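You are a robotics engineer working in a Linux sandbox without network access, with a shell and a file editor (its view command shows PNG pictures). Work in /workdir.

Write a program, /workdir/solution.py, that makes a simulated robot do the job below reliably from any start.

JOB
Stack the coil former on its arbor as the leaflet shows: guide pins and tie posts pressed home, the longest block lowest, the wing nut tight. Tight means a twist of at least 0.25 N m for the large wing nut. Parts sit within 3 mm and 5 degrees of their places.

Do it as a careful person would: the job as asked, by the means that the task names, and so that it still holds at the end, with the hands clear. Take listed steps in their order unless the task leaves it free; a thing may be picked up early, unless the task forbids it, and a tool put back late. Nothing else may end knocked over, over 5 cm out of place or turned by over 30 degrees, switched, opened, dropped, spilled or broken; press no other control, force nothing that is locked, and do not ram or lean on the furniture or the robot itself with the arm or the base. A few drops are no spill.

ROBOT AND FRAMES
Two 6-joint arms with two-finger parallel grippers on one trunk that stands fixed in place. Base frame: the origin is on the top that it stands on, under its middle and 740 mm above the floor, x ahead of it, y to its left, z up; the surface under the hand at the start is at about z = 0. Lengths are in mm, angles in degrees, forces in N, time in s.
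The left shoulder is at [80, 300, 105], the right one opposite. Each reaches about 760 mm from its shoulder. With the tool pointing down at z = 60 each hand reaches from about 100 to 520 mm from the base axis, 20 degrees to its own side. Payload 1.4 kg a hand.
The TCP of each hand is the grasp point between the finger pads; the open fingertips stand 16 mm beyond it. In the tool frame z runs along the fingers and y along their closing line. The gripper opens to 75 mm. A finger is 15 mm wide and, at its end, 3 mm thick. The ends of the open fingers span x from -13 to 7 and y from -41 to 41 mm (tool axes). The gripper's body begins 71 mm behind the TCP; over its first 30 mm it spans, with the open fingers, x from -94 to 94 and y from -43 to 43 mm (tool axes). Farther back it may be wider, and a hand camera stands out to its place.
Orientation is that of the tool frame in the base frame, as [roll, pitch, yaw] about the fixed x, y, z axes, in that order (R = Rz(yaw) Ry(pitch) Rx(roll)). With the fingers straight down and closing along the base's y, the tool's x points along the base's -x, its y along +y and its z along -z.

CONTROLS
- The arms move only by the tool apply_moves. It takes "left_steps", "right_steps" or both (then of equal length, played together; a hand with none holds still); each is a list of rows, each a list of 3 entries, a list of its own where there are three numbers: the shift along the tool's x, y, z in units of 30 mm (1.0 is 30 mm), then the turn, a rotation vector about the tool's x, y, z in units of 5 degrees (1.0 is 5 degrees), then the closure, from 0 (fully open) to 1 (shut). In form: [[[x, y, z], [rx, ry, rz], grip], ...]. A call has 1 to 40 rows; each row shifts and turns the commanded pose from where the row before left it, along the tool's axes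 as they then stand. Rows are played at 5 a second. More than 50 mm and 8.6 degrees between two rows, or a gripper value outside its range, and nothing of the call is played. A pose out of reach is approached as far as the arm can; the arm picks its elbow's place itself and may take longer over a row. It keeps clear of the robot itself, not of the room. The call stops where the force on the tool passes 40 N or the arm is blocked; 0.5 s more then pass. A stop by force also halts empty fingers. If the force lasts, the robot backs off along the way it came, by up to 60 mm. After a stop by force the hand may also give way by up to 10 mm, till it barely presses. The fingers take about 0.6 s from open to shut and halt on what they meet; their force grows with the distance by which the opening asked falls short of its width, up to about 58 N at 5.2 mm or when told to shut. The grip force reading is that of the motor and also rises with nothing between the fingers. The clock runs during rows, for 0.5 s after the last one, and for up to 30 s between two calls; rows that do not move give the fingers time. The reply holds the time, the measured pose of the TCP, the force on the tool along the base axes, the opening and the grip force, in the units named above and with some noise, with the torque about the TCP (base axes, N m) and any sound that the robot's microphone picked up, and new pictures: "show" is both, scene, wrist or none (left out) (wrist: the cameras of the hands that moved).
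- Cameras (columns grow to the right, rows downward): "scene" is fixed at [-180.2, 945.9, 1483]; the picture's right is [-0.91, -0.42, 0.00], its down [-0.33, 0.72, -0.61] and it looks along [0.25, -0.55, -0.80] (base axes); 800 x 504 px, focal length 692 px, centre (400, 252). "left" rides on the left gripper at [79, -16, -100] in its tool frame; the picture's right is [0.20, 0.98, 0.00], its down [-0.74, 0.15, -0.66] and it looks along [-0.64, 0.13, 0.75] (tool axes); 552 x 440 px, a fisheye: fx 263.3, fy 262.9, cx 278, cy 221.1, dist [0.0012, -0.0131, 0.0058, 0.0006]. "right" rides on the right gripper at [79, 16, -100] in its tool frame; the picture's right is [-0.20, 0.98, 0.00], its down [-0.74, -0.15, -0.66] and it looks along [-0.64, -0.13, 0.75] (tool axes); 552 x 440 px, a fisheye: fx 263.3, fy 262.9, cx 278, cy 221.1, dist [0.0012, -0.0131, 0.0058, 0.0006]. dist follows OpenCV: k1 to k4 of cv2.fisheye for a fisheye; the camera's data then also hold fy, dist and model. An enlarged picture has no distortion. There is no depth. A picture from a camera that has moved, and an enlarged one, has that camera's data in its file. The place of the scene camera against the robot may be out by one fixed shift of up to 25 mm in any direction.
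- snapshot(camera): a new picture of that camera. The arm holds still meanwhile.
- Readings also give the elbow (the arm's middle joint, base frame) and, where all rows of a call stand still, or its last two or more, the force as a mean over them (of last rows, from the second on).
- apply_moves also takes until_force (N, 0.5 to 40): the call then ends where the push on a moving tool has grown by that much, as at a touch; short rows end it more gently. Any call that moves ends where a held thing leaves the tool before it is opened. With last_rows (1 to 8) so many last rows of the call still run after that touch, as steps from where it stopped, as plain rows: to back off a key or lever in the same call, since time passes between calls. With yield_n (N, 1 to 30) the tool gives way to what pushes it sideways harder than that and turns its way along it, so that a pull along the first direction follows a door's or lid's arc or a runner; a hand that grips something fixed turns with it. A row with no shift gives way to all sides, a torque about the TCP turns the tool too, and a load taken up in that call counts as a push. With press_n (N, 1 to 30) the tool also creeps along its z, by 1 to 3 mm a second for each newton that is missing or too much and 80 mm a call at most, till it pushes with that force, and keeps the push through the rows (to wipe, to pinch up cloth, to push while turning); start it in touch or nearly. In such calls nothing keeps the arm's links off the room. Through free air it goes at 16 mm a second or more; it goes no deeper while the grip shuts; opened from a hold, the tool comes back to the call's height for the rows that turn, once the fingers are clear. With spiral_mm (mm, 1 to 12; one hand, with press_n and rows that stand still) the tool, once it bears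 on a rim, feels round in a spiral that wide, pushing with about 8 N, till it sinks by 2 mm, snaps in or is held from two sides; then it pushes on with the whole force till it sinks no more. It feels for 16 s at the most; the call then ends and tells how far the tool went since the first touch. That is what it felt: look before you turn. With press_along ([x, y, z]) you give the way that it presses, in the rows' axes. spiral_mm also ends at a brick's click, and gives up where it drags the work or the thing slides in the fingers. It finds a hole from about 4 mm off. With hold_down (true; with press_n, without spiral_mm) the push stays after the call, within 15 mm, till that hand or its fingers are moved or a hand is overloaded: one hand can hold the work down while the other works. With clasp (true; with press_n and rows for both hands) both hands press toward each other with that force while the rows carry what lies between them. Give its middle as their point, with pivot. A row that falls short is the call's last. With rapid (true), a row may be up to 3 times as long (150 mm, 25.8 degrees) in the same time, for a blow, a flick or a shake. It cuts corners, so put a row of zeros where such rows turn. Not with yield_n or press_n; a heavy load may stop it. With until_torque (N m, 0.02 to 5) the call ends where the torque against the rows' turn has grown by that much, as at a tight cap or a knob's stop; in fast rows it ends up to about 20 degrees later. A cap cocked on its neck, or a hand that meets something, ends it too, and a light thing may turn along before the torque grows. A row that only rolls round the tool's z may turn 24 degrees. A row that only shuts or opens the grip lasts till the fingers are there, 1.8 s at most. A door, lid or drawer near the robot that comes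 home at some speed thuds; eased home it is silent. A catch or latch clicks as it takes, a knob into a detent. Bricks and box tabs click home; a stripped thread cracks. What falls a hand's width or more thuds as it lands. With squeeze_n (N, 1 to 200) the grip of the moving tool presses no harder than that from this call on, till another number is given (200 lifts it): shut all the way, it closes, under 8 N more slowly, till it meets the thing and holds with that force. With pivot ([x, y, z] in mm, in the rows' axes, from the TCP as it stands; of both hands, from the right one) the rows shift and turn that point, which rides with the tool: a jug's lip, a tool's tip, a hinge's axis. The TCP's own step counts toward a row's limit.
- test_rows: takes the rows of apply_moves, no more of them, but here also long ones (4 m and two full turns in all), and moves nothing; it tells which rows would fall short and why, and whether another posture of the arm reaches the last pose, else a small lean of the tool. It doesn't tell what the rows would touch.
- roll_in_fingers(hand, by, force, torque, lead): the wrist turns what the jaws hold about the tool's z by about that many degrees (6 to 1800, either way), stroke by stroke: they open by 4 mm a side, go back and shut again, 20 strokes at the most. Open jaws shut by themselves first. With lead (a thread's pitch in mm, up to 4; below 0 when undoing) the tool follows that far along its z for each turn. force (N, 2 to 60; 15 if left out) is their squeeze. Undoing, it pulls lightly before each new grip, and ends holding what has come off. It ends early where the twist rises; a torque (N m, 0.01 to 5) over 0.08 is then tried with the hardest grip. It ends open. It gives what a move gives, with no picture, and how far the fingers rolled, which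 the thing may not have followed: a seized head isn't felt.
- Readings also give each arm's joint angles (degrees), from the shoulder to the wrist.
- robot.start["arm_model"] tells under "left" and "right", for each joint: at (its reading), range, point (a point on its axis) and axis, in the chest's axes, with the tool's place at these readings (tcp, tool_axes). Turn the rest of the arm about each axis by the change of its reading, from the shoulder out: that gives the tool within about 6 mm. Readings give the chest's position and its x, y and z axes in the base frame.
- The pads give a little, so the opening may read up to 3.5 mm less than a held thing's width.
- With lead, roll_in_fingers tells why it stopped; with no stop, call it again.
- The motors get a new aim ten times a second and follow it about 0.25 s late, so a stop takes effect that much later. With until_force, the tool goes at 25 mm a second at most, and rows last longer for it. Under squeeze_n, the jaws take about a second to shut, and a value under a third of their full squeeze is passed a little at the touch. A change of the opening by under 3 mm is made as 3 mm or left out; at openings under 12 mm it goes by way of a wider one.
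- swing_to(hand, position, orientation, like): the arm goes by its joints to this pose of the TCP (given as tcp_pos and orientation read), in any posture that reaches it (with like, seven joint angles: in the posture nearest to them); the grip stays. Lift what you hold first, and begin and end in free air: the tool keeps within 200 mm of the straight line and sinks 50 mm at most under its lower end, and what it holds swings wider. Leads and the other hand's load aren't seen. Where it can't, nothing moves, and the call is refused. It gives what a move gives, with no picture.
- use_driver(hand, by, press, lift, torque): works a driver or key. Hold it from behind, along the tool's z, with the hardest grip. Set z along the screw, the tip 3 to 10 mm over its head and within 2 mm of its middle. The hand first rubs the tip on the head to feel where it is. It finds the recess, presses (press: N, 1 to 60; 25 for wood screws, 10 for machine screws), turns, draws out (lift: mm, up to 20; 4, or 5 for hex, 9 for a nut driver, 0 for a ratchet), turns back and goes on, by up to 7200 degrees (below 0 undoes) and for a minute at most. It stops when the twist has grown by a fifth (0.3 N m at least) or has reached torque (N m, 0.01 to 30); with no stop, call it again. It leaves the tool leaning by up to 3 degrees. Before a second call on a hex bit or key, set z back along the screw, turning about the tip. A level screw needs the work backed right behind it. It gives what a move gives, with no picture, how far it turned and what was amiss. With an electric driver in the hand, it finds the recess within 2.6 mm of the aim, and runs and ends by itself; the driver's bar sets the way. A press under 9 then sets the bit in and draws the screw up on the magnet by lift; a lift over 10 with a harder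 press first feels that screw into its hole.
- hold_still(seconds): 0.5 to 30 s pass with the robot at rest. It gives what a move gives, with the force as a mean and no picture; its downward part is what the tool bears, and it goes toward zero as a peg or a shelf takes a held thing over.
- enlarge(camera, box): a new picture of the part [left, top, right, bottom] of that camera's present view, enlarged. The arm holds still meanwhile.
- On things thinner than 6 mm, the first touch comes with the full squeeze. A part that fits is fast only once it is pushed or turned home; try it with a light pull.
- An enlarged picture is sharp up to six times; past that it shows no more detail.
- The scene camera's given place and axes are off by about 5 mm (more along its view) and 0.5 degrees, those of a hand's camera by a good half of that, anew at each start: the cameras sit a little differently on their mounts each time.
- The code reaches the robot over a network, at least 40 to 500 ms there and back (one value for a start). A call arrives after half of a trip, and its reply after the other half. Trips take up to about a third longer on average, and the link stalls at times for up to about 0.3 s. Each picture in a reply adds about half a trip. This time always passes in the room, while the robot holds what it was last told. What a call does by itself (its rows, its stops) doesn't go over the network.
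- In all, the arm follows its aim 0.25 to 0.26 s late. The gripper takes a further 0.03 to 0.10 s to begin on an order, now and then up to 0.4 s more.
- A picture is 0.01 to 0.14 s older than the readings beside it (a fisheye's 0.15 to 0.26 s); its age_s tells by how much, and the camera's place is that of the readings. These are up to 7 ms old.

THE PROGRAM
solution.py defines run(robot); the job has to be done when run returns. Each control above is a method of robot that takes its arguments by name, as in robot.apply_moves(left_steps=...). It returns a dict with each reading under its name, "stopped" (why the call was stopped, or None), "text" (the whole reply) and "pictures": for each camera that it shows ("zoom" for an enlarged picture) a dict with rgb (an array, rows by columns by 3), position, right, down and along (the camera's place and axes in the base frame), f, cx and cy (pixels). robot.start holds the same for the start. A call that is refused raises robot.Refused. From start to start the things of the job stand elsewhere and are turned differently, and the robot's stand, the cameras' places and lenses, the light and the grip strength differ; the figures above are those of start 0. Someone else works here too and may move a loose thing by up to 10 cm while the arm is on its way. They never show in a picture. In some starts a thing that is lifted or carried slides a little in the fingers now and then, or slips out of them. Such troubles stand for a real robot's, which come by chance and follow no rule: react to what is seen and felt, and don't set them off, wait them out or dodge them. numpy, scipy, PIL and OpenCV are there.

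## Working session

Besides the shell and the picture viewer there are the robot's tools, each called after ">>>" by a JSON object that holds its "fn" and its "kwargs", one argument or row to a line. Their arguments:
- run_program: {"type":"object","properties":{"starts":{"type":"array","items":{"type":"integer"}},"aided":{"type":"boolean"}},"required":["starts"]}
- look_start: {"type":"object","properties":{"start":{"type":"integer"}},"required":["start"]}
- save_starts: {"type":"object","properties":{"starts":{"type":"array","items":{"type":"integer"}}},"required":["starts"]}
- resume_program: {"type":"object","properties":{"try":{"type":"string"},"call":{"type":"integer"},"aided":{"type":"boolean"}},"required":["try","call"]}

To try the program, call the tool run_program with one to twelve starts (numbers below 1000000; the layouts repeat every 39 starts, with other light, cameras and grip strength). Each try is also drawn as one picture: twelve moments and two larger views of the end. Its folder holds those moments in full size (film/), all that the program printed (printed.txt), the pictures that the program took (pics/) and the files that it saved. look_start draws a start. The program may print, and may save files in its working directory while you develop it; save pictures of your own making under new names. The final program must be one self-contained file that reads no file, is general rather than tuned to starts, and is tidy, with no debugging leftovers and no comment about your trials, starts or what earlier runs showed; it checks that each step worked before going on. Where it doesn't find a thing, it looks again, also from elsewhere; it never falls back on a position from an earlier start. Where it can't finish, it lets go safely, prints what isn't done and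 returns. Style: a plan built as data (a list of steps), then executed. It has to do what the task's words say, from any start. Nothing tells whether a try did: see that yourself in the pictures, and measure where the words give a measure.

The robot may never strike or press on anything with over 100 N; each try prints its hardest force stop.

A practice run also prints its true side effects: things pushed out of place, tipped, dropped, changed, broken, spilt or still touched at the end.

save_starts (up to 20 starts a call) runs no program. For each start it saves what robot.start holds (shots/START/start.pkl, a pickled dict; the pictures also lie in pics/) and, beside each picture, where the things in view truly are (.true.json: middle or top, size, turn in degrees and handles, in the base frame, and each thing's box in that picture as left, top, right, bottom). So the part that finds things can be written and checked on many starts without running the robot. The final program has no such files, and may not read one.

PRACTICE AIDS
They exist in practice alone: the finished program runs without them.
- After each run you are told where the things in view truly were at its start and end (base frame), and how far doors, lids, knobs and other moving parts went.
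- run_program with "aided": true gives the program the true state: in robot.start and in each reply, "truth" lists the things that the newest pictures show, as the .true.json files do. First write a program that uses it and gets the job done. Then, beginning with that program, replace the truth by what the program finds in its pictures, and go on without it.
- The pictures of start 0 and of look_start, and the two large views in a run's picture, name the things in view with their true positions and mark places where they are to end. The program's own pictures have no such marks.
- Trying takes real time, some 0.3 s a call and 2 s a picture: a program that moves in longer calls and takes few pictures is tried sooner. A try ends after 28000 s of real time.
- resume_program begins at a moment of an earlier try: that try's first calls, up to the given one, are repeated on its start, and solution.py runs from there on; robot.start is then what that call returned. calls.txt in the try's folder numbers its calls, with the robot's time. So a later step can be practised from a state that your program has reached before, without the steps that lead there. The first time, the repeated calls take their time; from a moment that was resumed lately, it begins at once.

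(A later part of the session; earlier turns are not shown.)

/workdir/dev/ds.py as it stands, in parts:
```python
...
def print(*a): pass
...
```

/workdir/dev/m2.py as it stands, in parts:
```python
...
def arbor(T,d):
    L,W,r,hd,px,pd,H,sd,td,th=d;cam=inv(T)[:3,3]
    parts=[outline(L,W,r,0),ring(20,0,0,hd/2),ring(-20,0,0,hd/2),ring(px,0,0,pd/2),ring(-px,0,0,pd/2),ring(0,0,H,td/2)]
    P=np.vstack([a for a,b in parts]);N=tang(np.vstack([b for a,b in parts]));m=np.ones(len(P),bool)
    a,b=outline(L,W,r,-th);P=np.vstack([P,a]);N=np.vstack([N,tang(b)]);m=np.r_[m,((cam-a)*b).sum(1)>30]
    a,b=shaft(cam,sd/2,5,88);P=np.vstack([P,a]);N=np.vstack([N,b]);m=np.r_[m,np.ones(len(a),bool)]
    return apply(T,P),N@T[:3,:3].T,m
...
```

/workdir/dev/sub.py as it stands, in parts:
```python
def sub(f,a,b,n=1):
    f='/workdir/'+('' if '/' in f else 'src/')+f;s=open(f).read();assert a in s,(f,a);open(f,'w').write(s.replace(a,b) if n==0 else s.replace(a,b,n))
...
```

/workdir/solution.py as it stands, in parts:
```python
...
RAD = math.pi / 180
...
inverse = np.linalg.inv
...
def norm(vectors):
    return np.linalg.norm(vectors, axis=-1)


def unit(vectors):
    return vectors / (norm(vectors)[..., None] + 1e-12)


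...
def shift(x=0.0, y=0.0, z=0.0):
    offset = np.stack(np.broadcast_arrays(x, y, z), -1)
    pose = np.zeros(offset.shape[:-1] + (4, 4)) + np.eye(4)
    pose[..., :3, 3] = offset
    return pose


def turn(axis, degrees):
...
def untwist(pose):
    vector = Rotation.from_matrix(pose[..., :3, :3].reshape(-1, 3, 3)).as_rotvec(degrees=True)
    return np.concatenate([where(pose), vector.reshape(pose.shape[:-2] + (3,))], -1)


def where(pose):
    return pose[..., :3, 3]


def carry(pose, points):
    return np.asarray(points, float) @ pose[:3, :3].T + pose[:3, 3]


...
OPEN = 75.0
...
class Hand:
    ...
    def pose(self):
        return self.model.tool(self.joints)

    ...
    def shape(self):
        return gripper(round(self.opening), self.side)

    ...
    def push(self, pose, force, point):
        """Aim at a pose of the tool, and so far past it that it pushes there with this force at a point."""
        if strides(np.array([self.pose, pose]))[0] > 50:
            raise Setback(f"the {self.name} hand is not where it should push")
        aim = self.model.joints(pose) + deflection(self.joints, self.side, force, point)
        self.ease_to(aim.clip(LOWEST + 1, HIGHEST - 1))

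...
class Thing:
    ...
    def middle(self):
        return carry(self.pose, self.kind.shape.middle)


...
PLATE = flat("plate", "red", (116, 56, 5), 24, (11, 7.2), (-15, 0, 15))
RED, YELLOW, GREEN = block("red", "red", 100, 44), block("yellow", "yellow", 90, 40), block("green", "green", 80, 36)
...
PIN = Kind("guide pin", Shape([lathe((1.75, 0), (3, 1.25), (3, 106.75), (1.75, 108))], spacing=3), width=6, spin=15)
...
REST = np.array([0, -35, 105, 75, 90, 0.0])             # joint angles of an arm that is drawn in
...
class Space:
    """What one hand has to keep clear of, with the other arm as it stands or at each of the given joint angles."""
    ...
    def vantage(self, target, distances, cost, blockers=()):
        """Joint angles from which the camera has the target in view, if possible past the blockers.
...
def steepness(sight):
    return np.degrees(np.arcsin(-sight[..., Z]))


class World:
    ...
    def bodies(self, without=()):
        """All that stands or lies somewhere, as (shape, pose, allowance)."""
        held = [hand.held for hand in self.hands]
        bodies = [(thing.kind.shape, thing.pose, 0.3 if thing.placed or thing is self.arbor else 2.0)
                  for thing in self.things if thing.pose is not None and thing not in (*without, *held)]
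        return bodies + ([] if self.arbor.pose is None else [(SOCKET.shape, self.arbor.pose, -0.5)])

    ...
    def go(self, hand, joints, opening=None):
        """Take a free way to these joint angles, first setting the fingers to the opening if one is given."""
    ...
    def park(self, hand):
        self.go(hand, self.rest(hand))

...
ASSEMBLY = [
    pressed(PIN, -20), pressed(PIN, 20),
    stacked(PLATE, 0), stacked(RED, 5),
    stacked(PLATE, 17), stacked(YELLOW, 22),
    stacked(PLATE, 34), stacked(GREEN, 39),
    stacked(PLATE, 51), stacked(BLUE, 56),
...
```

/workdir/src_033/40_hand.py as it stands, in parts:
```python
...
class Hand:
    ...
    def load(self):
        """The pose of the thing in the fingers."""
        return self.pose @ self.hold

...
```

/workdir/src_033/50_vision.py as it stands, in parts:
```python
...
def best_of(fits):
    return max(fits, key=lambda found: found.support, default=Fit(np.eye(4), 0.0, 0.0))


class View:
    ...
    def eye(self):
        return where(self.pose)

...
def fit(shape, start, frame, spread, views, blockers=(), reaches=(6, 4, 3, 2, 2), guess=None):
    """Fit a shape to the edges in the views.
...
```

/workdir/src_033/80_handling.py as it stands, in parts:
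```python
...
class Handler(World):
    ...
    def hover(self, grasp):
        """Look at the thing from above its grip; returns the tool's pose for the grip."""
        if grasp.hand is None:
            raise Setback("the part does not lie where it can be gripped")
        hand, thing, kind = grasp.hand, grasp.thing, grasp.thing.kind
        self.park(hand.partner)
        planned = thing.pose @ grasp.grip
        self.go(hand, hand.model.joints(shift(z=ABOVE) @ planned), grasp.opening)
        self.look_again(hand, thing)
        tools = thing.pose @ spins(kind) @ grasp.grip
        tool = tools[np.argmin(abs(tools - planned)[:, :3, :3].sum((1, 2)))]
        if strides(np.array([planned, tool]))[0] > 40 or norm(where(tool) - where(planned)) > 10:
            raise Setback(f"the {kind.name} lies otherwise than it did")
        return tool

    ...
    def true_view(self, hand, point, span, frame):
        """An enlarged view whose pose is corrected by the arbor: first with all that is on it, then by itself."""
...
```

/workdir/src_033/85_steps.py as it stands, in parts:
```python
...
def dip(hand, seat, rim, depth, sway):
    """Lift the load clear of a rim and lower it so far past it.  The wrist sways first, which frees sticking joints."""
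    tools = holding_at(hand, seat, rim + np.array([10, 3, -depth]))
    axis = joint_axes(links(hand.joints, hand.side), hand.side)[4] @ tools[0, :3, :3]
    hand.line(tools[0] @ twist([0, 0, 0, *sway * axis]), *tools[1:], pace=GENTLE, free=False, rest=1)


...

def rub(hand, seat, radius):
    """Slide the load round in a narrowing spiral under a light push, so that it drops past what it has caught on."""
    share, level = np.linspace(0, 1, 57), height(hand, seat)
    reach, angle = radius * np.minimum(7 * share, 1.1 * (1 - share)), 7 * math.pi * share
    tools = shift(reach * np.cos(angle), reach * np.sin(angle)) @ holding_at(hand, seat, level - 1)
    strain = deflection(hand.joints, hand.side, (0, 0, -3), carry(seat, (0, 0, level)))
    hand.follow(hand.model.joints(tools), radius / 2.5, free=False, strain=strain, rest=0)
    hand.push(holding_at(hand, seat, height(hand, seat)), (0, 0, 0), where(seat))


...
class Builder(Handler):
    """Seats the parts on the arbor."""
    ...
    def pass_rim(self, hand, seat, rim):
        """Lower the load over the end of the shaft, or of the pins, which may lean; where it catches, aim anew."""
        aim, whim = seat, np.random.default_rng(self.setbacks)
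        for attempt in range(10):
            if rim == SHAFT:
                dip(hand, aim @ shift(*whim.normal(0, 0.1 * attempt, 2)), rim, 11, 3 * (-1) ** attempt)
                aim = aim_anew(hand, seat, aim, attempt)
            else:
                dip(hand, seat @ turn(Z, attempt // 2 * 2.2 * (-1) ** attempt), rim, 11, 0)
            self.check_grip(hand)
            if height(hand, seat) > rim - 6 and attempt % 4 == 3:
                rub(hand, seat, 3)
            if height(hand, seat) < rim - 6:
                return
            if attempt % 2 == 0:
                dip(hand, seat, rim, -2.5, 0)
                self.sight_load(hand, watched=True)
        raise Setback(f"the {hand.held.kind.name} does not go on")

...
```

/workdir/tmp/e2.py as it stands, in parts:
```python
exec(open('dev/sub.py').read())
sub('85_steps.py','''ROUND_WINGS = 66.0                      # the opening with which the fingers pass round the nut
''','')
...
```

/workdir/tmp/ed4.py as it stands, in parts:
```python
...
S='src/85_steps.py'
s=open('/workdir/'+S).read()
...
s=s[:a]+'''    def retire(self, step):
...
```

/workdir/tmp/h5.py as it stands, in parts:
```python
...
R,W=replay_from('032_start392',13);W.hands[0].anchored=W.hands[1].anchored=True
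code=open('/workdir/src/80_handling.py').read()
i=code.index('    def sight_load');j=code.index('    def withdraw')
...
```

```bash
cd /workdir; ls runs/034_start573 runs/034_start573/film; ls runs/034_start573/pics | tail -8; cat runs/034_start573/printed.txt
```

```text
runs/034_start573:
calls.txt
film
film.png
pics
printed.txt
solution.py

runs/034_start573/film:
00_0s.png
01_43s.png
02_90s.png
03_143s.png
04_208s.png
05_312s.png
06_445s.png
07_621s.png
08_814s.png
09_1012s.png
10_1186s.png
11_1326s.png
620_zoom.json
620_zoom.png
629_zoom.json
629_zoom.png
633_zoom.json
633_zoom.png
637_zoom.json
637_zoom.png
Setback: the left arm did not get where it was sent.
The coil former is stacked and its nut is tight.
```

View /workdir/runs/034_start573/film.png

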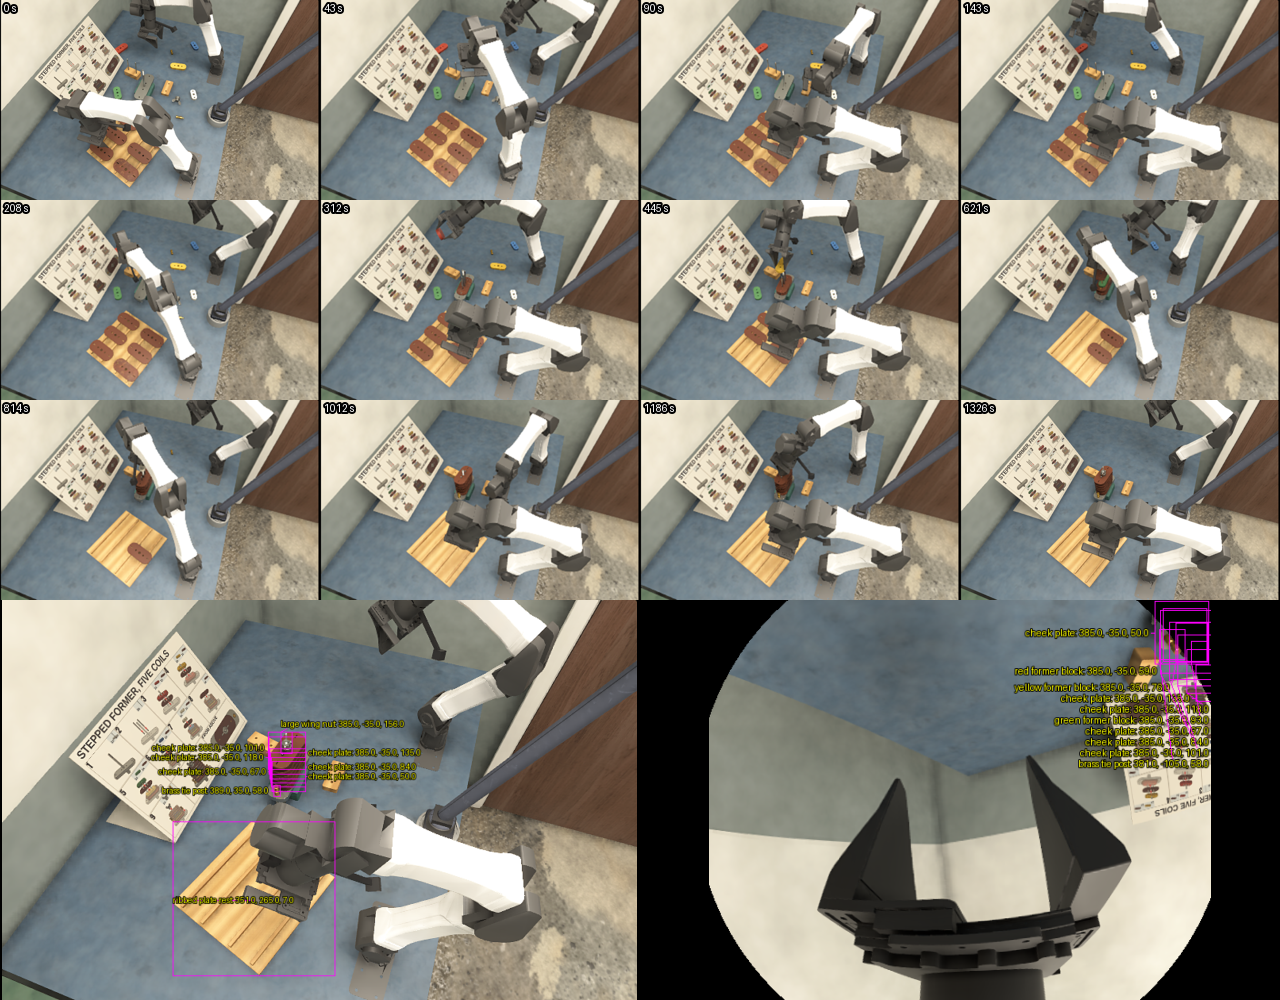

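```bash
cd /workdir; cat src/55_things.py
```

```text
# ------------------------------------------------------------------------------------------------------ things

TINTS = {       # about 1 on a thing of that colour and 0 on the table, whatever the brightness
    "red": lambda r, g, b: (r - g - np.maximum(g - b, 0)) / (r + g) / 0.12,
    "yellow": lambda r, g, b: (np.minimum(r, g) - b - np.maximum(r - 2 * g + b, 0)) / (g + b) / 0.15,
    "green": lambda r, g, b: (g - np.maximum(r, b)) / (g + b) / 0.1,
    "blue": lambda r, g, b: ((b - r) / (b + r) - 0.15) / 0.3,
    "grey": lambda r, g, b: 1.3 - np.maximum(abs(b - r), abs(g - r)) / (b + r) / 0.1,
}


@dataclass(eq=False)
class Kind:
    """A sort of thing.  Its frame has z up as it stands in the finished former, and the origin at its foot."""
    name: str
    shape: Shape
    tint: str = "grey"
    rests: list = field(default_factory=lambda: [np.eye(4)])    # how it lies on the table, over the origin
    period: int = 180                   # the turn after which it looks the same as it lies
    width: float = 0.0                  # between the pads
    grips: list = ()                    # poses of the tool in its frame
    spin: int = 180                     # the step in which a grip may go round it
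    chords: list = ()                   # where else it can be lifted: (point, turn from crosswise, width)
    tumbles: list = ()                  # how else it may lie after a fall

    @property
    def is_flat(self):
        return self.spin == 180

    @property
    def long_axis(self):
        return X if self.is_flat else Z


@dataclass(eq=False)
class Thing:
    kind: Kind
    pose: np.ndarray = None             # None while its place isn't known
    placed: bool = False

    @property
    def middle(self):
        return carry(self.pose, self.kind.shape.middle)


def bottom(kind, pose):
    return carry(pose, kind.shape.corners)[:, Z].min()


def surface(bodies):
    return np.vstack([carry(pose, shape.cloud) for shape, pose, _ in bodies])


def resting(shape, tilt):
    """The pose in which a shape, tilted so, lies on the table over the origin."""
    middle = carry(tilt, shape.middle)
    return shift(-middle[X], -middle[Y], -carry(tilt, shape.corners)[:, Z].min()) @ tilt


def pinch(lean, depth):
    """A leaning tool whose pads are centred on the origin and reach so far below it."""
    tool = tool_pose(0, lean)
    rim = carry(tool, [(9, 0, -45), (7, 0, 16), (-4, 0, 16), (-26, 0, -13)])
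    low = rim[:, Z].argmin()
    ends = [np.interp(rim[low, Z] + depth, side[:, Z], side[:, X]) for side in (rim[low::-1], rim[low:])]
    return shift(-np.mean(ends), 0, -rim[low, Z] - depth) @ tool


def lying_grips(height, depth, tilts):
    """Grips on a turned piece that lies on its side, with the fingers tilted toward its foot."""
    return [shift(z=height) @ turn(Y, -90) @ turn(Z, heading) @ pinch(sign * tilt, depth)
            for tilt in tilts for heading, sign in ((180, 1), (0, -1))]


def flat(name, tint, size, radius, bores, offsets):
    holes = [(x, z, bores[x != 0]) for x in (-20, 0, 20) for z in (0, size[Z])]
    grips = [shift(x, 0, size[Z] / 2) @ pinch(lean, 4) for x in offsets for lean in (-30, -15, 0, 15, 25, 30, 35, 40)]
    chords = [((x * (size[X] / 2 - radius), 0, size[Z] / 2), 0, size[Y]) for x in (-1, 0, 1)]
    shape = Shape([slab(*size[:2], radius, 0, size[Z])], holes)
    return Kind(name, shape, tint, width=size[Y], grips=grips, chords=chords)


def block(colour, tint, length, width):
    reach = (length - width) / 2 - 6
    return flat(colour + " block", tint, (length, width, 12), 0.465 * width, (10.8, 7), (-reach, 0, reach))


def stand(name, length, height):
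    holes = [(x, height, 7) for x in (-25, 25)]
    return Kind(name, Shape([box((-length / 2, length / 2), (-20, 20), (0, height))], holes), "yellow")


BASE_TOP, SHAFT, RIB_TOP = 48.0, 120.0, 14.0
ARBOR = Kind("arbor", Shape([slab(166, 56, 20, -14, 0), lathe((5, 0), (5, SHAFT - 1), (4, SHAFT))],
                            [(x, 0, 6.15) for x in (-70, -20, 20, 70)], step=4, spacing=4), rests=[shift(z=BASE_TOP)])
PLATE = flat("plate", "red", (116, 56, 5), 24, (11, 7.2), (-15, 0, 15))
RED, YELLOW, GREEN = block("red", "red", 100, 44), block("yellow", "yellow", 90, 40), block("green", "green", 80, 36)
BLUE, WHITE = block("blue", "blue", 70, 32), block("white", "grey", 60, 28)

PIN = Kind("guide pin", Shape([lathe((1.75, 0), (3, 1.25), (3, 106.75), (1.75, 108))], spacing=3), width=6, spin=15)
PIN.rests = [resting(PIN.shape, turn(Y, 90))]
PIN.grips = [shift(z=height) @ tool_pose(0, lean) @ shift(z=-5) for height in (80, 96) for lean in range(-30, 61, 10)]
PIN.grips += lying_grips(90, 2.5, (-30, 0, 20, 30, 40))
PIN.chords = [((0, 0, z), 0, 6) for z in (15, 54, 93)]

POST = Kind("tie post", Shape([lathe((1.7, 0), (3, 1.3), (3, 10)), lathe((6.5, 10), (6.5, 22), (4.5, 24)),
                               lathe((4.5, 24), (4.5, 29)), lathe((4.5, 29), (6.5, 31), (6.5, 39), (5.5, 40))],
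                              step=1.5, spacing=3), "yellow", period=360, width=13, spin=15)
POST.rests = [resting(POST.shape, turn(Y, 90))]
POST.grips = lying_grips(34, 5, (-40, -20, 0, 10, 20, 25, 30, 35, 40))
POST.chords = [((0, 0, 16), 0, 13), ((0, 0, 34), 0, 13)] + [((0, y, 20), 90, 40) for y in (0, -3.5, 3.5)]

WING = [(8, 13), (16, 16), (25, 25.6), (25, 34), (21.3, 36), (15.4, 35.7), (6.8, 22.6)]
NUT = Kind("wing nut", Shape([lathe((12.5, 0), (12.5, 12)), lathe((9.6, 12), (9.6, 23))]
                             + [np.array([[s * r, y, z] for r, z in WING for y in (-1.5, 1.5)]) for s in (1, -1)],
                             [(0, z, 11.8) for z in (0, 23)], step=1.5, spacing=3), period=360, width=25, spin=15)
NUT.rests = [resting(NUT.shape, tilt) for tilt in turn(Y, (103, 91, 91, 0)) @ turn(Z, (90, 67, 113, 0))]
NUT.tumbles = [resting(NUT.shape, tilt) for tilt in turn(Y, (78, 68, 64, 68, 78)) @ turn(Z, (-45, -22, 0, 22, 45))]
NUT.grips = lying_grips(4, 6, (-40, -25, -10, 0, 10, 20, 30, 40)) + [shift(z=8) @ pinch(lean, 6) for lean in (20, 35)]
NUT.chords = [((0, 0, 5), 0, 25)]

PIN_BLOCK, POST_BLOCK = stand("pin block", 85, 30), stand("post block", 90, 16)
RIBS = Kind("plate's rest", Shape([box((-70, 70), (-44, 44), (-RIB_TOP, -8))]
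                                  + [box((x - 3, x + 3), (-44, 44), (-8, 0)) for x in (-29, 29)]))
SOCKET = Kind("socket", Shape([box((-46, 46), (-41, 41), (-48, -14)), box((-70, 70), (-20, 20), (-48, -40))],
                              spacing=6))
NOOKS = box((0,), (-46, 46), (3 - BASE_TOP,))          # places close under the socket, which few views show
LEAFLET = Kind("leaflet", Shape([box((0, 1), (-212, 212), (0, 297))], step=8, spacing=10))
BENCH = np.array([(-450, -612), (395, 612)])            # its corners, from the arbor; walls stand ahead and right


@functools.lru_cache(maxsize=None)
def assembled(*parts):
    """The shape of the arbor with parts on it, each given as (kind, x, height)."""
    return Shape([hull.points + (x, 0, z) for kind, x, z in ((ARBOR, 0, 0), *parts) for hull in kind.shape.hulls],
                 ARBOR.shape.holes, step=4)


LOOKALIKES = (PIN_BLOCK, POST_BLOCK, YELLOW)
LOOSE = {PLATE: 6, PIN_BLOCK: 1, POST_BLOCK: 1, RED: 1, YELLOW: 1, GREEN: 1, BLUE: 1, WHITE: 1, NUT: 1, POST: 2, PIN: 2}
```

```bash
cd /workdir; cat src/40_hand.py; grep -n "def park" -A22 src/70_world.py; grep -n "def go" -A25 src/70_world.py; cat runs/034_start579/printed.txt runs/034_start575/printed.txt
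```

```text
# ------------------------------------------------------------------------------------------------------- hands

BRISK, TRAVEL, CARRY, SLOW, GENTLE = 80.0, 36.0, 26.0, 10.0, 6.5        # mm a row
WEIGHT = 0.6                                                            # of a part, roughly


def camera_pose(picture):
    pose = shift(*picture["position"])
    axes = np.column_stack([picture["right"], picture["down"], picture["along"]])
    pose[:3, :3] = Rotation.from_matrix(axes).as_matrix()
    return pose


def strides(poses):
    """The size of each step between poses, in mm; a degree counts as five."""
    steps = untwist(inverse(poses[:-1]) @ poses[1:])
    return np.maximum(norm(steps[:, :3]), 5 * norm(steps[:, 3:]))


class Hand:
    """One arm, steered joint by joint so that friction and softness can be allowed for."""

    def __init__(self, robot, name):
        self.robot, self.name, self.side = robot, name, 1 if name == "left" else -1
        self.partner = None
        self.aim = None
        self.anchored = False                           # whether the aim is known to be the robot's commanded pose
        self.barred = []                                # postures on the way to which the arm was stopped
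        self.snapped = False                            # whether its load has been heard to snap home
        self.take(robot.start)
        self.first_picture = robot.start["pictures"][name]
        self.model = ArmModel(self.side, inverse(self.reading) @ camera_pose(self.first_picture))
        self.extra_trail = np.zeros((2, 6))             # what this arm has been seen to trail by beyond the rule
        self.closure = 0.0
        self.grip_is_due = False                        # whether the closure has yet to be sent
        grey = self.first_picture["rgb"][350:430, 210:310].mean((0, 1))                 # the gripper's own body
        self.balance = np.float32(grey.mean() / grey)
        self.held = None                                # the thing in the fingers
        self.hold = None                                # its pose in the tool frame

    def take(self, reply):
        self.reading = shift(*reply[self.name + "_tcp_pos"])
        self.reading[:3, :3] = Rotation.from_euler("xyz", reply[self.name + "_orientation"], degrees=True).as_matrix()
        self.opening = reply[self.name + "_grip_width"]
        self.force = np.array(reply.get(self.name + "_mean force", reply[self.name + "_ft_force"]))
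        self.torque = np.array(reply[self.name + "_torque"])
        for sound in re.findall("snap|pop", reply.get("heard") or ""):
            self.snapped = sound == "snap"
        joints = backward(self.reading, self.side)
        if np.isnan(joints).any():
            joints = np.delete(reply[self.name + "_joint angles"], 2)
        if self.aim is None:
            self.aim = joints
        self.joints = joints - BACKLASH * np.clip((self.aim - joints) / (0.5 * FRICTION), -1, 1)

    @property
    def pose(self):
        return self.model.tool(self.joints)

    @property
    def load(self):
        """The pose of the thing in the fingers."""
        return self.pose @ self.hold

    @property
    def has_dropped(self):
        return self.held is not None and self.opening < self.held.kind.width - 4.5

    @property
    def shape(self):
        return gripper(round(self.opening), self.side)

    def anchor(self):
        """Tell the arm to stay where it is; rows count from the commanded pose, and after this that is known."""
        pose = self.reading
        self.aim = backward(pose, self.side)
        angles = Rotation.from_matrix(pose[:3, :3]).as_euler("xyz", degrees=True)
        self.anchored = False
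        with contextlib.suppress(self.robot.Refused):
            self.take(self.robot.swing_to(hand=self.name, position=where(pose).tolist(), orientation=angles.tolist()))
            self.anchored = True

    def call(self, control, **arguments):
        try:
            return getattr(self.robot, control)(**arguments)
        except self.robot.Refused as refusal:
            raise Setback(f"{control} was refused: {refusal}") from refusal

    def play(self, aims, rest=2, **options):
        """Send these joint aims as rows, after the grip if that is due, and then some rows of rest."""
        aims = np.vstack([self.aim, *aims])
        parts = np.ceil(strides(forward(aims, self.side)) / (123 if options.get("rapid") else 41)).clip(1).astype(int)
        aims = [a + (b - a) * (n + 1) / count for a, b, count in zip(aims, aims[1:], parts) for n in range(count)]
        aims = [self.aim] * self.grip_is_due + aims + aims[-1:] * rest
        for first in range(0, len(aims), 40):
            poses = forward([self.aim] + aims[first:first + 40], self.side)
            steps = untwist(inverse(poses[:-1]) @ poses[1:])
            rows = [[(step[:3] / 30).tolist(), (step[3:] / 5).tolist(), self.closure] for step in steps]
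            reply = self.call("apply_moves", **{self.name + "_steps": rows}, show="none", **options)
            self.aim, self.grip_is_due = aims[first + len(rows) - 1], False
            self.take(reply)
            short = re.search(r"out of reach\D*(\d+)", reply["text"])
            if reply["stopped"] or short:
                self.anchor()
                self.partner.anchor()                   # a stop resets the commanded pose of both arms
            if short:
                self.barred.append(aims[-1])
                if first + int(short[1]) > 2:
                    self.play(aims[first + int(short[1]) - 3::-1][:4], rest=0)          # back the way it came
            if reply["stopped"] or short:
                raise Setback(f"the {self.name} arm was stopped: {reply['stopped'] or 'out of reach'}")

    def follow(self, path, pace=TRAVEL, free=True, strain=0.0, **options):
        """Go through these joint angles, easing in and out.

        Each joint is aimed past its place by what it trails, and by the strain where the tool is to push meanwhile.
        """
        path = np.vstack([self.joints, *path])
        path = np.vstack([np.linspace(a, b, 6)[:-1] for a, b in zip(path, path[1:])] + [path[-1]])
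        length = np.concatenate([[0], np.cumsum(strides(forward(path, self.side)))]) + 1e-6 * np.arange(len(path))
        count = math.ceil(length[-1] / pace) + 2
        speed = np.minimum(np.minimum(np.arange(count) + 1, count - np.arange(count)), 3)
        marks = np.cumsum(speed) / speed.sum() * length[-1]
        places = np.column_stack([np.interp(marks, length, column) for column in path.T])
        aims, aim, reached, way = [], self.aim, self.joints, np.zeros(6)
        for place in places:
            moves = abs(place - reached) > np.where(way * (place - reached) > 0, 0, 0.1)
            way = np.where(moves, np.sign(place - reached), way)
            aim = np.where(moves, place + np.where(way > 0, *self.trail(place)), aim)
            reached = np.where(moves, place, reached)
            aims.append(aim + strain)
        self.play(aims, **options)
        if free:
            self.learn_trail(way * (abs(places[-1] - places[max(-4, -count)]) > 0.5))

    def trail(self, joints):
        lift = (0, 0, WEIGHT if self.held else 0)
        return (trailing(joints, self.side) + self.extra_trail
                + deflection(joints, self.side, lift, where(forward(joints, self.side))))

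    def learn_trail(self, way):
        misses = self.aim - self.joints - self.trail(self.joints)
        if abs(misses).min(0).max() > 3:
            self.barred.append(self.aim)
            self.anchor()
            raise Setback(f"the {self.name} arm did not get where it was sent")
        self.extra_trail += 0.15 * (way == [[1], [-1]]) * misses.clip(-0.4, 0.4)

    def relax(self):
        """Take the aims back toward the joints, till the arm would not spring anywhere if it came free."""
        for _ in range(4):
            upper, lower = self.trail(self.joints)
            strain = self.aim - self.joints
            if np.maximum(strain - upper, lower - strain).max() < 0.7:
                return
            self.ease_to(self.joints + strain.clip(0.6 * lower, 0.6 * upper))

    def ease_to(self, aim):
        self.play(np.linspace(self.aim, aim, 2 + int(abs(aim - self.aim).max() / 2.5))[1:], rest=1)

    def line(self, *poses, pace=SLOW, **options):
        """Go straight from one pose of the tool to the next."""
        poses = np.array([self.pose, *poses])
        path = self.model.joints(np.vstack([between(a, b, np.linspace(0, 1, 2 + int(length / 15))[1:])
                                            for a, b, length in zip(poses, poses[1:], strides(poses))]))
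        if leeway(path).min() < -3:
            raise Setback(f"the {self.name} arm cannot reach so far")
        self.follow(path.clip(LOWEST, HIGHEST), pace, **options)

    def push(self, pose, force, point):
        """Aim at a pose of the tool, and so far past it that it pushes there with this force at a point."""
        if strides(np.array([self.pose, pose]))[0] > 50:
            raise Setback(f"the {self.name} hand is not where it should push")
        aim = self.model.joints(pose) + deflection(self.joints, self.side, force, point)
        self.ease_to(aim.clip(LOWEST + 1, HIGHEST - 1))

    def prepare_grip(self, opening):
        """Have the fingers go to this opening as the next move begins."""
        closure = float(np.clip(1 - opening / OPEN, 0, 1))
        if closure != self.closure:
            if opening:
                self.relax()
            self.closure, self.opening, self.grip_is_due = closure, max(self.opening, opening), True

    def grip(self, opening):
        self.prepare_grip(opening)
        self.play([self.aim], rest=1)

    def picture(self, zoom=None):
        if zoom is None:
            return self.call("snapshot", camera=self.name)["pictures"][self.name]
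        return self.call("enlarge", camera=self.name, box=zoom)["pictures"]["zoom"]


63:    def park(self, hand):
64-        self.go(hand, self.rest(hand))
65-
66-    def room(self, hand, without=(), floor=0):
67-        """The space that a hand has to work in while the other waits."""
68-        return Space(self, hand, without, self.rest(hand.partner), floor)
69-
70-    def look_at(self, hand, target, distances, cost, blockers=()):
71-        self.go(hand, Space(self, hand).vantage(np.asarray(target, float), distances, cost, blockers), OPEN)
72-        return View(hand, hand.picture())
73-
74-    def closeup(self, hand, point, span):
75-        """An enlarged view of about so many mm round a point."""
76-        whole = View(hand, hand.first_picture)
77-        half = np.clip(span / 2 / norm(point - whole.eye) * whole.picture["f"], 46, 150)
78-        centre = np.clip(whole.pixels(point), half, np.array(whole.image.shape[1::-1]) - half)
79-        return View(hand, hand.picture(np.concatenate([centre - half, centre + half]).round().astype(int).tolist()))
80-
81-    # -- getting to know the arms
82-
83-    def sight_fingers(self, view):
84-        """Learn from the open fingers how the camera sits on its mount."""
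85-        shape = Shape(fingers(view.hand.opening, 2), step=2)
46:    def go(self, hand, joints, opening=None):
47-        """Take a free way to these joint angles, first setting the fingers to the opening if one is given."""
48-        if opening:
49-            hand.prepare_grip(opening)
50-        if abs(joints - hand.joints).max() > 2:
51-            hand.follow(Space(self, hand).route(joints), CARRY if hand.held else TRAVEL)
52-            hand.model.offset = np.zeros(3)
53-        elif hand.grip_is_due:
54-            hand.play([hand.aim])
55-        if not hand.anchored:
56-            hand.anchor()
57-
58-    def rest(self, hand):
59-        """The joint angles in which an arm waits; it swings outward the more the arbor stands on its side."""
60-        outward = 0 if self.arbor.pose is None else np.clip(15 + hand.side * self.arbor.pose[Y, 3] / 5, 0, 50)
61-        return REST - [outward, 0, 0, 0, 0, 0]
62-
63-    def park(self, hand):
64-        self.go(hand, self.rest(hand))
65-
66-    def room(self, hand, without=(), floor=0):
67-        """The space that a hand has to work in while the other waits."""
68-        return Space(self, hand, without, self.rest(hand.partner), floor)
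69-
70-    def look_at(self, hand, target, distances, cost, blockers=()):
71-        self.go(hand, Space(self, hand).vantage(np.asarray(target, float), distances, cost, blockers), OPEN)
Setback: the plate does not go on.
Setback: the plate does not go on.
Setback: the plate does not go on.
Setback: the plate does not go on.
Setback: the plate does not go on.
Setback: the plate does not go on.
Setback: the plate does not go on.
Setback: the plate does not go on.
Setback: the plate does not go on.
Setback: the right arm did not get where it was sent.
The coil former is stacked and its nut is tight.
Setback: the plate does not go on.
Setback: the plate does not go on.
Setback: the plate does not go on.
Setback: the plate does not go on.
Setback: the plate does not go on.
Setback: the plate does not go on.
Setback: the green block does not go on.
Setback: the left arm was stopped: out of reach.
Setback: the right arm was stopped: out of reach.
Setback: the right arm was stopped: out of reach.
Setback: the right arm was stopped: out of reach.
The coil former is stacked and its nut is tight.
```

```bash
cd /workdir; f=$(ls shots/*/pics/*scene.true.json shots/*/*scene.true.json 2>/dev/null | head -1); python3 - "$f" <<'E'
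import json,sys
D=json.load(open(sys.argv[1]))
T=D if isinstance(D,list) else next(v for v in D.values() if isinstance(v,list))
for t in T:
    if 'pin' in str(t.get('name')): print(t)
E
cat tmp/cut3.py; cat dev/sub.py; for s in 579 575 584; do ls runs/034_start$s/pics | head -3; python3 -c "
import json,glob;print(json.load(open(sorted(glob.glob('runs/034_start$s/pics/*left.json'))[0])))"; done; cat dev/lean.py; grep -n "def locate_pin" -A22 src/70_world.py
```

```text
{'name': 'guide pin', 'centre': [469.0, -185.0, 59.0], 'size': [6.0, 6.0, 108.0], 'yaw': -63.0, 'tilt': 2, 'foot_top_z': [5.0, 113.0], 'box': [354, 176, 357, 198]}
{'name': 'guide pin', 'centre': [514.0, -162.0, 59.0], 'size': [6.0, 6.0, 108.0], 'yaw': -63.0, 'tilt': 2, 'foot_top_z': [5.0, 113.0], 'box': [335, 176, 339, 198]}

WALL_LIMIT=1500
PLAN=ASSEMBLY[:2]+CLEARING
def sub(f,a,b,n=1):
    f='/workdir/'+('' if '/' in f else 'src/')+f;s=open(f).read();assert a in s,(f,a);open(f,'w').write(s.replace(a,b) if n==0 else s.replace(a,b,n))
def block(f,a,b,new):
    f='/workdir/'+('' if '/' in f else 'src/')+f;s=open(f).read();i=s.index(a);j=s.index(b,i) if b else len(s);open(f,'w').write(s[:i]+new+s[j:])
000_left.json
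000_left.png
000_right.json
{'position': [318.6, 279.2, 215.2], 'right': [-0.2081, 0.978, -0.007], 'down': [0.7466, 0.1634, 0.6449], 'along': [0.6318, 0.129, -0.7643], 'f': 263.3, 'cx': 278.0, 'cy': 221.1, 'fy': 262.9, 'dist': [0.0012, -0.0131, 0.0058, 0.0006], 'model': 'fisheye', 'age_s': 0.258}
000_left.json
000_left.png
000_right.json
{'position': [318.7, 279.2, 205.9], 'right': [-0.2078, 0.9781, -0.0093], 'down': [0.7478, 0.1649, 0.6431], 'along': [0.6306, 0.1268, -0.7657], 'f': 263.3, 'cx': 278.0, 'cy': 221.1, 'fy': 262.9, 'dist': [0.0012, -0.0131, 0.0058, 0.0006], 'model': 'fisheye', 'age_s': 0.198}
000_left.json
000_left.png
000_right.json
{'position': [319.3, 279.1, 215.0], 'right': [-0.204, 0.979, -0.0093], 'down': [0.7452, 0.1613, 0.6471], 'along': [0.6349, 0.1251, -0.7624], 'f': 263.3, 'cx': 278.0, 'cy': 221.1, 'fy': 262.9, 'dist': [0.0012, -0.0131, 0.0058, 0.0006], 'model': 'fisheye', 'age_s': 0.188}
"""lean.py RUN x y pic... : lean of the pins' tops from saved pictures of a clean run"""
exec(open('/workdir/dev/lib.py').read())
class PV(View):
    def __init__(s,run,n):
        f=glob.glob(f'/workdir/runs/{run}/pics/{n:03d}_*.png')[0];s.picture=json.load(open(f[:-3]+'json'));s.picture['rgb']=cv2.imread(f)[:,:,::-1].copy()
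        s.pose=camera_pose(s.picture);s.doubt=np.zeros((6,6));s.image=cv2.GaussianBlur(s.picture['rgb'].astype(np.float32),(0,0),0.7)
def arbor_in(v,A):
    shape=assembled((PIN,-20,-10),(PIN,20,-10))
    t=np.linspace(-5,5,5)
    G=[shift(*v.pose[:3,2]*d)@A@turn(X,a)@turn(Y,b)@turn(Z,c) for a in t for b in t for c in t[::2] for d in(-10,10)]
    F=best_of(fit(shape,A,v.pose,np.array([20,20,20,5,5,5.]),[v],None,guess=g) for g in align(shape,G,35,[v],None)[:8])
    F=fit(ARBOR.shape,A,v.pose,np.array([20,20,20,5,5,5.]),[v],None,guess=F.pose)
    v.pose=A@inverse(F.pose)@v.pose;return F
if __name__=='__main__':
    run=sys.argv[1];A=shift(float(sys.argv[2]),float(sys.argv[3]),48)@turn(Z,90);IM=[]
    for n in map(int,sys.argv[4:]):
        v=PV(run,n);F=arbor_in(v,A);out=[];items=[(ARBOR.shape,A)]
        for x in(-20,20):
            P=A@shift(x,0,-10);N=P@shift(z=5)
            f=best_of(fit(PIN.shape,P,N,(0.4,0.4,0.4,3,3,0.01),[v],None,guess=N@turn(X,a)@turn(Y,b)@shift(z=-5)) for a in(-1.5,0,1.5) for b in(-1.5,0,1.5))
            out.append(((inverse(P)@f.pose)[:2,2]*103).round(1));out.append(round(f.support,2));items.append((PIN.shape,f.pose,(0,255,0)))
        print(n,'arbor %.2f'%F.support,'sight',unit(carry(inverse(A),v.eye)[:2]).round(2),*out,flush=True);IM.append(draw(v,items,1,None))
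    sheet(IM,'/workdir/tmp/s.png',4,400)
175:    def locate_pin(self, pose, view, blockers, reach=3):
176-        """Likewise for a pin that stands in its block, where it may lean a little."""
177-        neck = pose @ shift(z=20)
178-        guesses = [neck @ turn(X, a) @ turn(Y, b) @ shift(z=-20) for a in (-2.5, 0, 2.5) for b in (-2.5, 0, 2.5)]
179-        spread = (reach / 2, reach / 2, reach / 3, 2.5, 2.5, 0.01)
180-        found = best_of(fit(PIN.shape, pose, neck, spread, [view], blockers, guess=guess)
181-                        for guess in align(PIN.shape, guesses, reach, [view], blockers)[:4])
182-        return found if found.support > 0.55 else None
183-
184-    def spot(self, kind, view):
185-        """Give lost things of this kind a place where the view, and a closer one, show them."""
186-        fallen = self.last_seen is not None
187-        on_tray = kind is PLATE and not fallen
188-        candidates = search(kind, view, self.blockers(), self.bench, len(self.lost(kind)) + 2, RIB_TOP * on_tray)
189-        if fallen:
190-            further = search_fallen(kind, view, self.blockers(), self.bench, self.last_seen)
191-            candidates = itertools.chain(candidates, further)
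192-        for found in candidates:
193-            blockers = self.blockers()
194-            middle = carry(found.pose, kind.shape.middle)
195-            gap = min(shape.distance(carry(inverse(pose), [middle]))[0] for shape, pose, _ in blockers)
196-            if (found.support < 0.4 or found.seen < 0.6 or gap < (0.5 if fallen else 3)
197-                    or looks_like(kind, view, found.pose, blockers) < 0.2):
```

```bash
cd /workdir; cp solution.py tmp/solution_033.py; python3 - <<'E'
exec(open('dev/sub.py').read())
sub('85_steps.py','''                dip(hand, seat @ turn(Z, attempt // 2 * 2.2 * (-1) ** attempt), rim, 11, 0)
''','''                askew = wobble(hand.held.kind, whim) if self.setbacks else np.eye(4)
                dip(hand, seat @ turn(Z, attempt // 2 * 2.2 * (-1) ** attempt) @ askew, rim, 11, 0)
''')
sub('85_steps.py','''def rub(hand, seat, radius):''','''def wobble(kind, whim):
    """A chance shift and tilt of a flat part, with which it meets one leaning pin at a time and sets it upright."""
    return shift(*whim.uniform((-2.5, -2.5, -3), (2.5, 2.5, 0))) @ turn(Y, whim.uniform(-14, 14) / kind.shape.middle[Z])


def rub(hand, seat, radius):''')
sub('80_handling.py','''norm(where(tool) - where(planned)) > 10:''','''norm(where(tool) - where(planned)) > 10 + 2 * self.setbacks:''')
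E
cat > tmp/exp.py <<'E'

WALL_LIMIT=25000
if os.path.exists('/workdir/tmp/EXPERIMENT') if (os:=__import__('os')) else 0:
    WALL_LIMIT=1150
    def _lean_pics(b,st):
        target=carry(b.arbor.pose,(0,0,60));own=np.zeros(3);views=[]
        for h in b.hands: b.park(h)
        for h in b.hands:
            b.go(h,Space(b,h).vantage(target,(220,260,300),lambda j,s:abs(steepness(s)-25)+50*abs(s@own)+30*abs(abs(s[0])-abs(s[1]))+0.05*norm(j-REST),b.bodies()),OPEN)
            v=b.true_view(h,target,190,shift(*target));views.append(v);own=unit(target-v.eye)
        for x in(-20,20):
            P=b.arbor.pose@shift(x,0,-10);N=P@shift(z=5)
            f=best_of(fit(PIN.shape,P,N,(0.3,0.3,0.3,3,3,0.01),views,None,guess=N@turn(X,a)@turn(Y,c)@shift(z=-5)) for a in(-1.5,0,1.5) for c in(-1.5,0,1.5))
            print('LEAN',x,((inverse(P)@f.pose)[:2,2]*103).round(1),round(f.support,2))
        print('TRUTH',[(t['centre'],t['tilt']) for t in REC.log[-1][2].get('truth',[]) if t['name']=='guide pin'])
    def _safe_pics(b,st):
        try:_lean_pics(b,st)
        except Exception as e: print('LEANFAIL',repr(e))
    PLAN=ASSEMBLY[:2]+[replace(ASSEMBLY[2],action=_safe_pics),ASSEMBLY[2]]
    _leave=Builder.leave
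    def _leave2(s,h,st,seat):
        p=np.array(s.hands[0].first_picture['position'])
        if st.kind is PIN and h.snapped and abs(p-np.array([[318.6,279.2,215.2],[318.7,279.2,205.9],[319.3,279.1,215.0]])).max(1).min()>0.06:
            rng=np.random.default_rng(int(p.sum()*10));a=rng.choice([0,180,0,180,40,140,220,320,90])+180*(st.x<0)
            d=s.arbor.pose[:3,:3]@[math.cos(a*RAD),math.sin(a*RAD),0];p0=h.pose
            for far in(3,5,7,9):
                h.push(shift(*d*far)@p0,(0,0,0),where(p0))
                if where(h.pose-p0)@d>2.5: break
            print('LEANED',st.x,a%360,(s.arbor.pose[:3,:3].T@where(h.pose-p0)).round(1))
        _leave(s,h,st,seat)
    Builder.leave=_leave2
E
awk 'length>120' src/*.py; touch tmp/EXPERIMENT; rm -f tmp/STOP; dev/build.sh dev/dbg.py tmp/exp.py; python3 -c "
import solution as S,numpy as np
print(len(S.PLAN),S.WALL_LIMIT,S.PLATE.shape.middle,S.RED.shape.middle,S.untwist(S.wobble(S.PLATE,np.random.default_rng(1))))"; grep -n "def fit" -A12 src/50_vision.py
```

```text
2443 solution.py
4 1150 [0.  0.  2.5] [0. 0. 6.] [ 0.06  2.25 -2.57  0.    5.02  0.  ]
151:def fit(shape, start, frame, spread, views, blockers=(), reaches=(6, 4, 3, 2, 2), guess=None):
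152-    """Fit a shape to the edges in the views.
153-
154-    It is expected at start, give or take the spread: shifts along and turns about the axes of the frame.
155-    The search begins at the guess.
156-    """
157-    back = inverse(frame)
158-    motion = np.zeros(6) if guess is None else untwist(back @ guess @ inverse(start) @ frame)
159-    placed = lambda: frame @ twist(motion) @ back @ start
160-    for reach in reaches:
161-        matches, supported, seen = [], [], []
162-        for view in views:
163-            points, pixels, normals, share = view.expect(shape, placed(), blockers)
```

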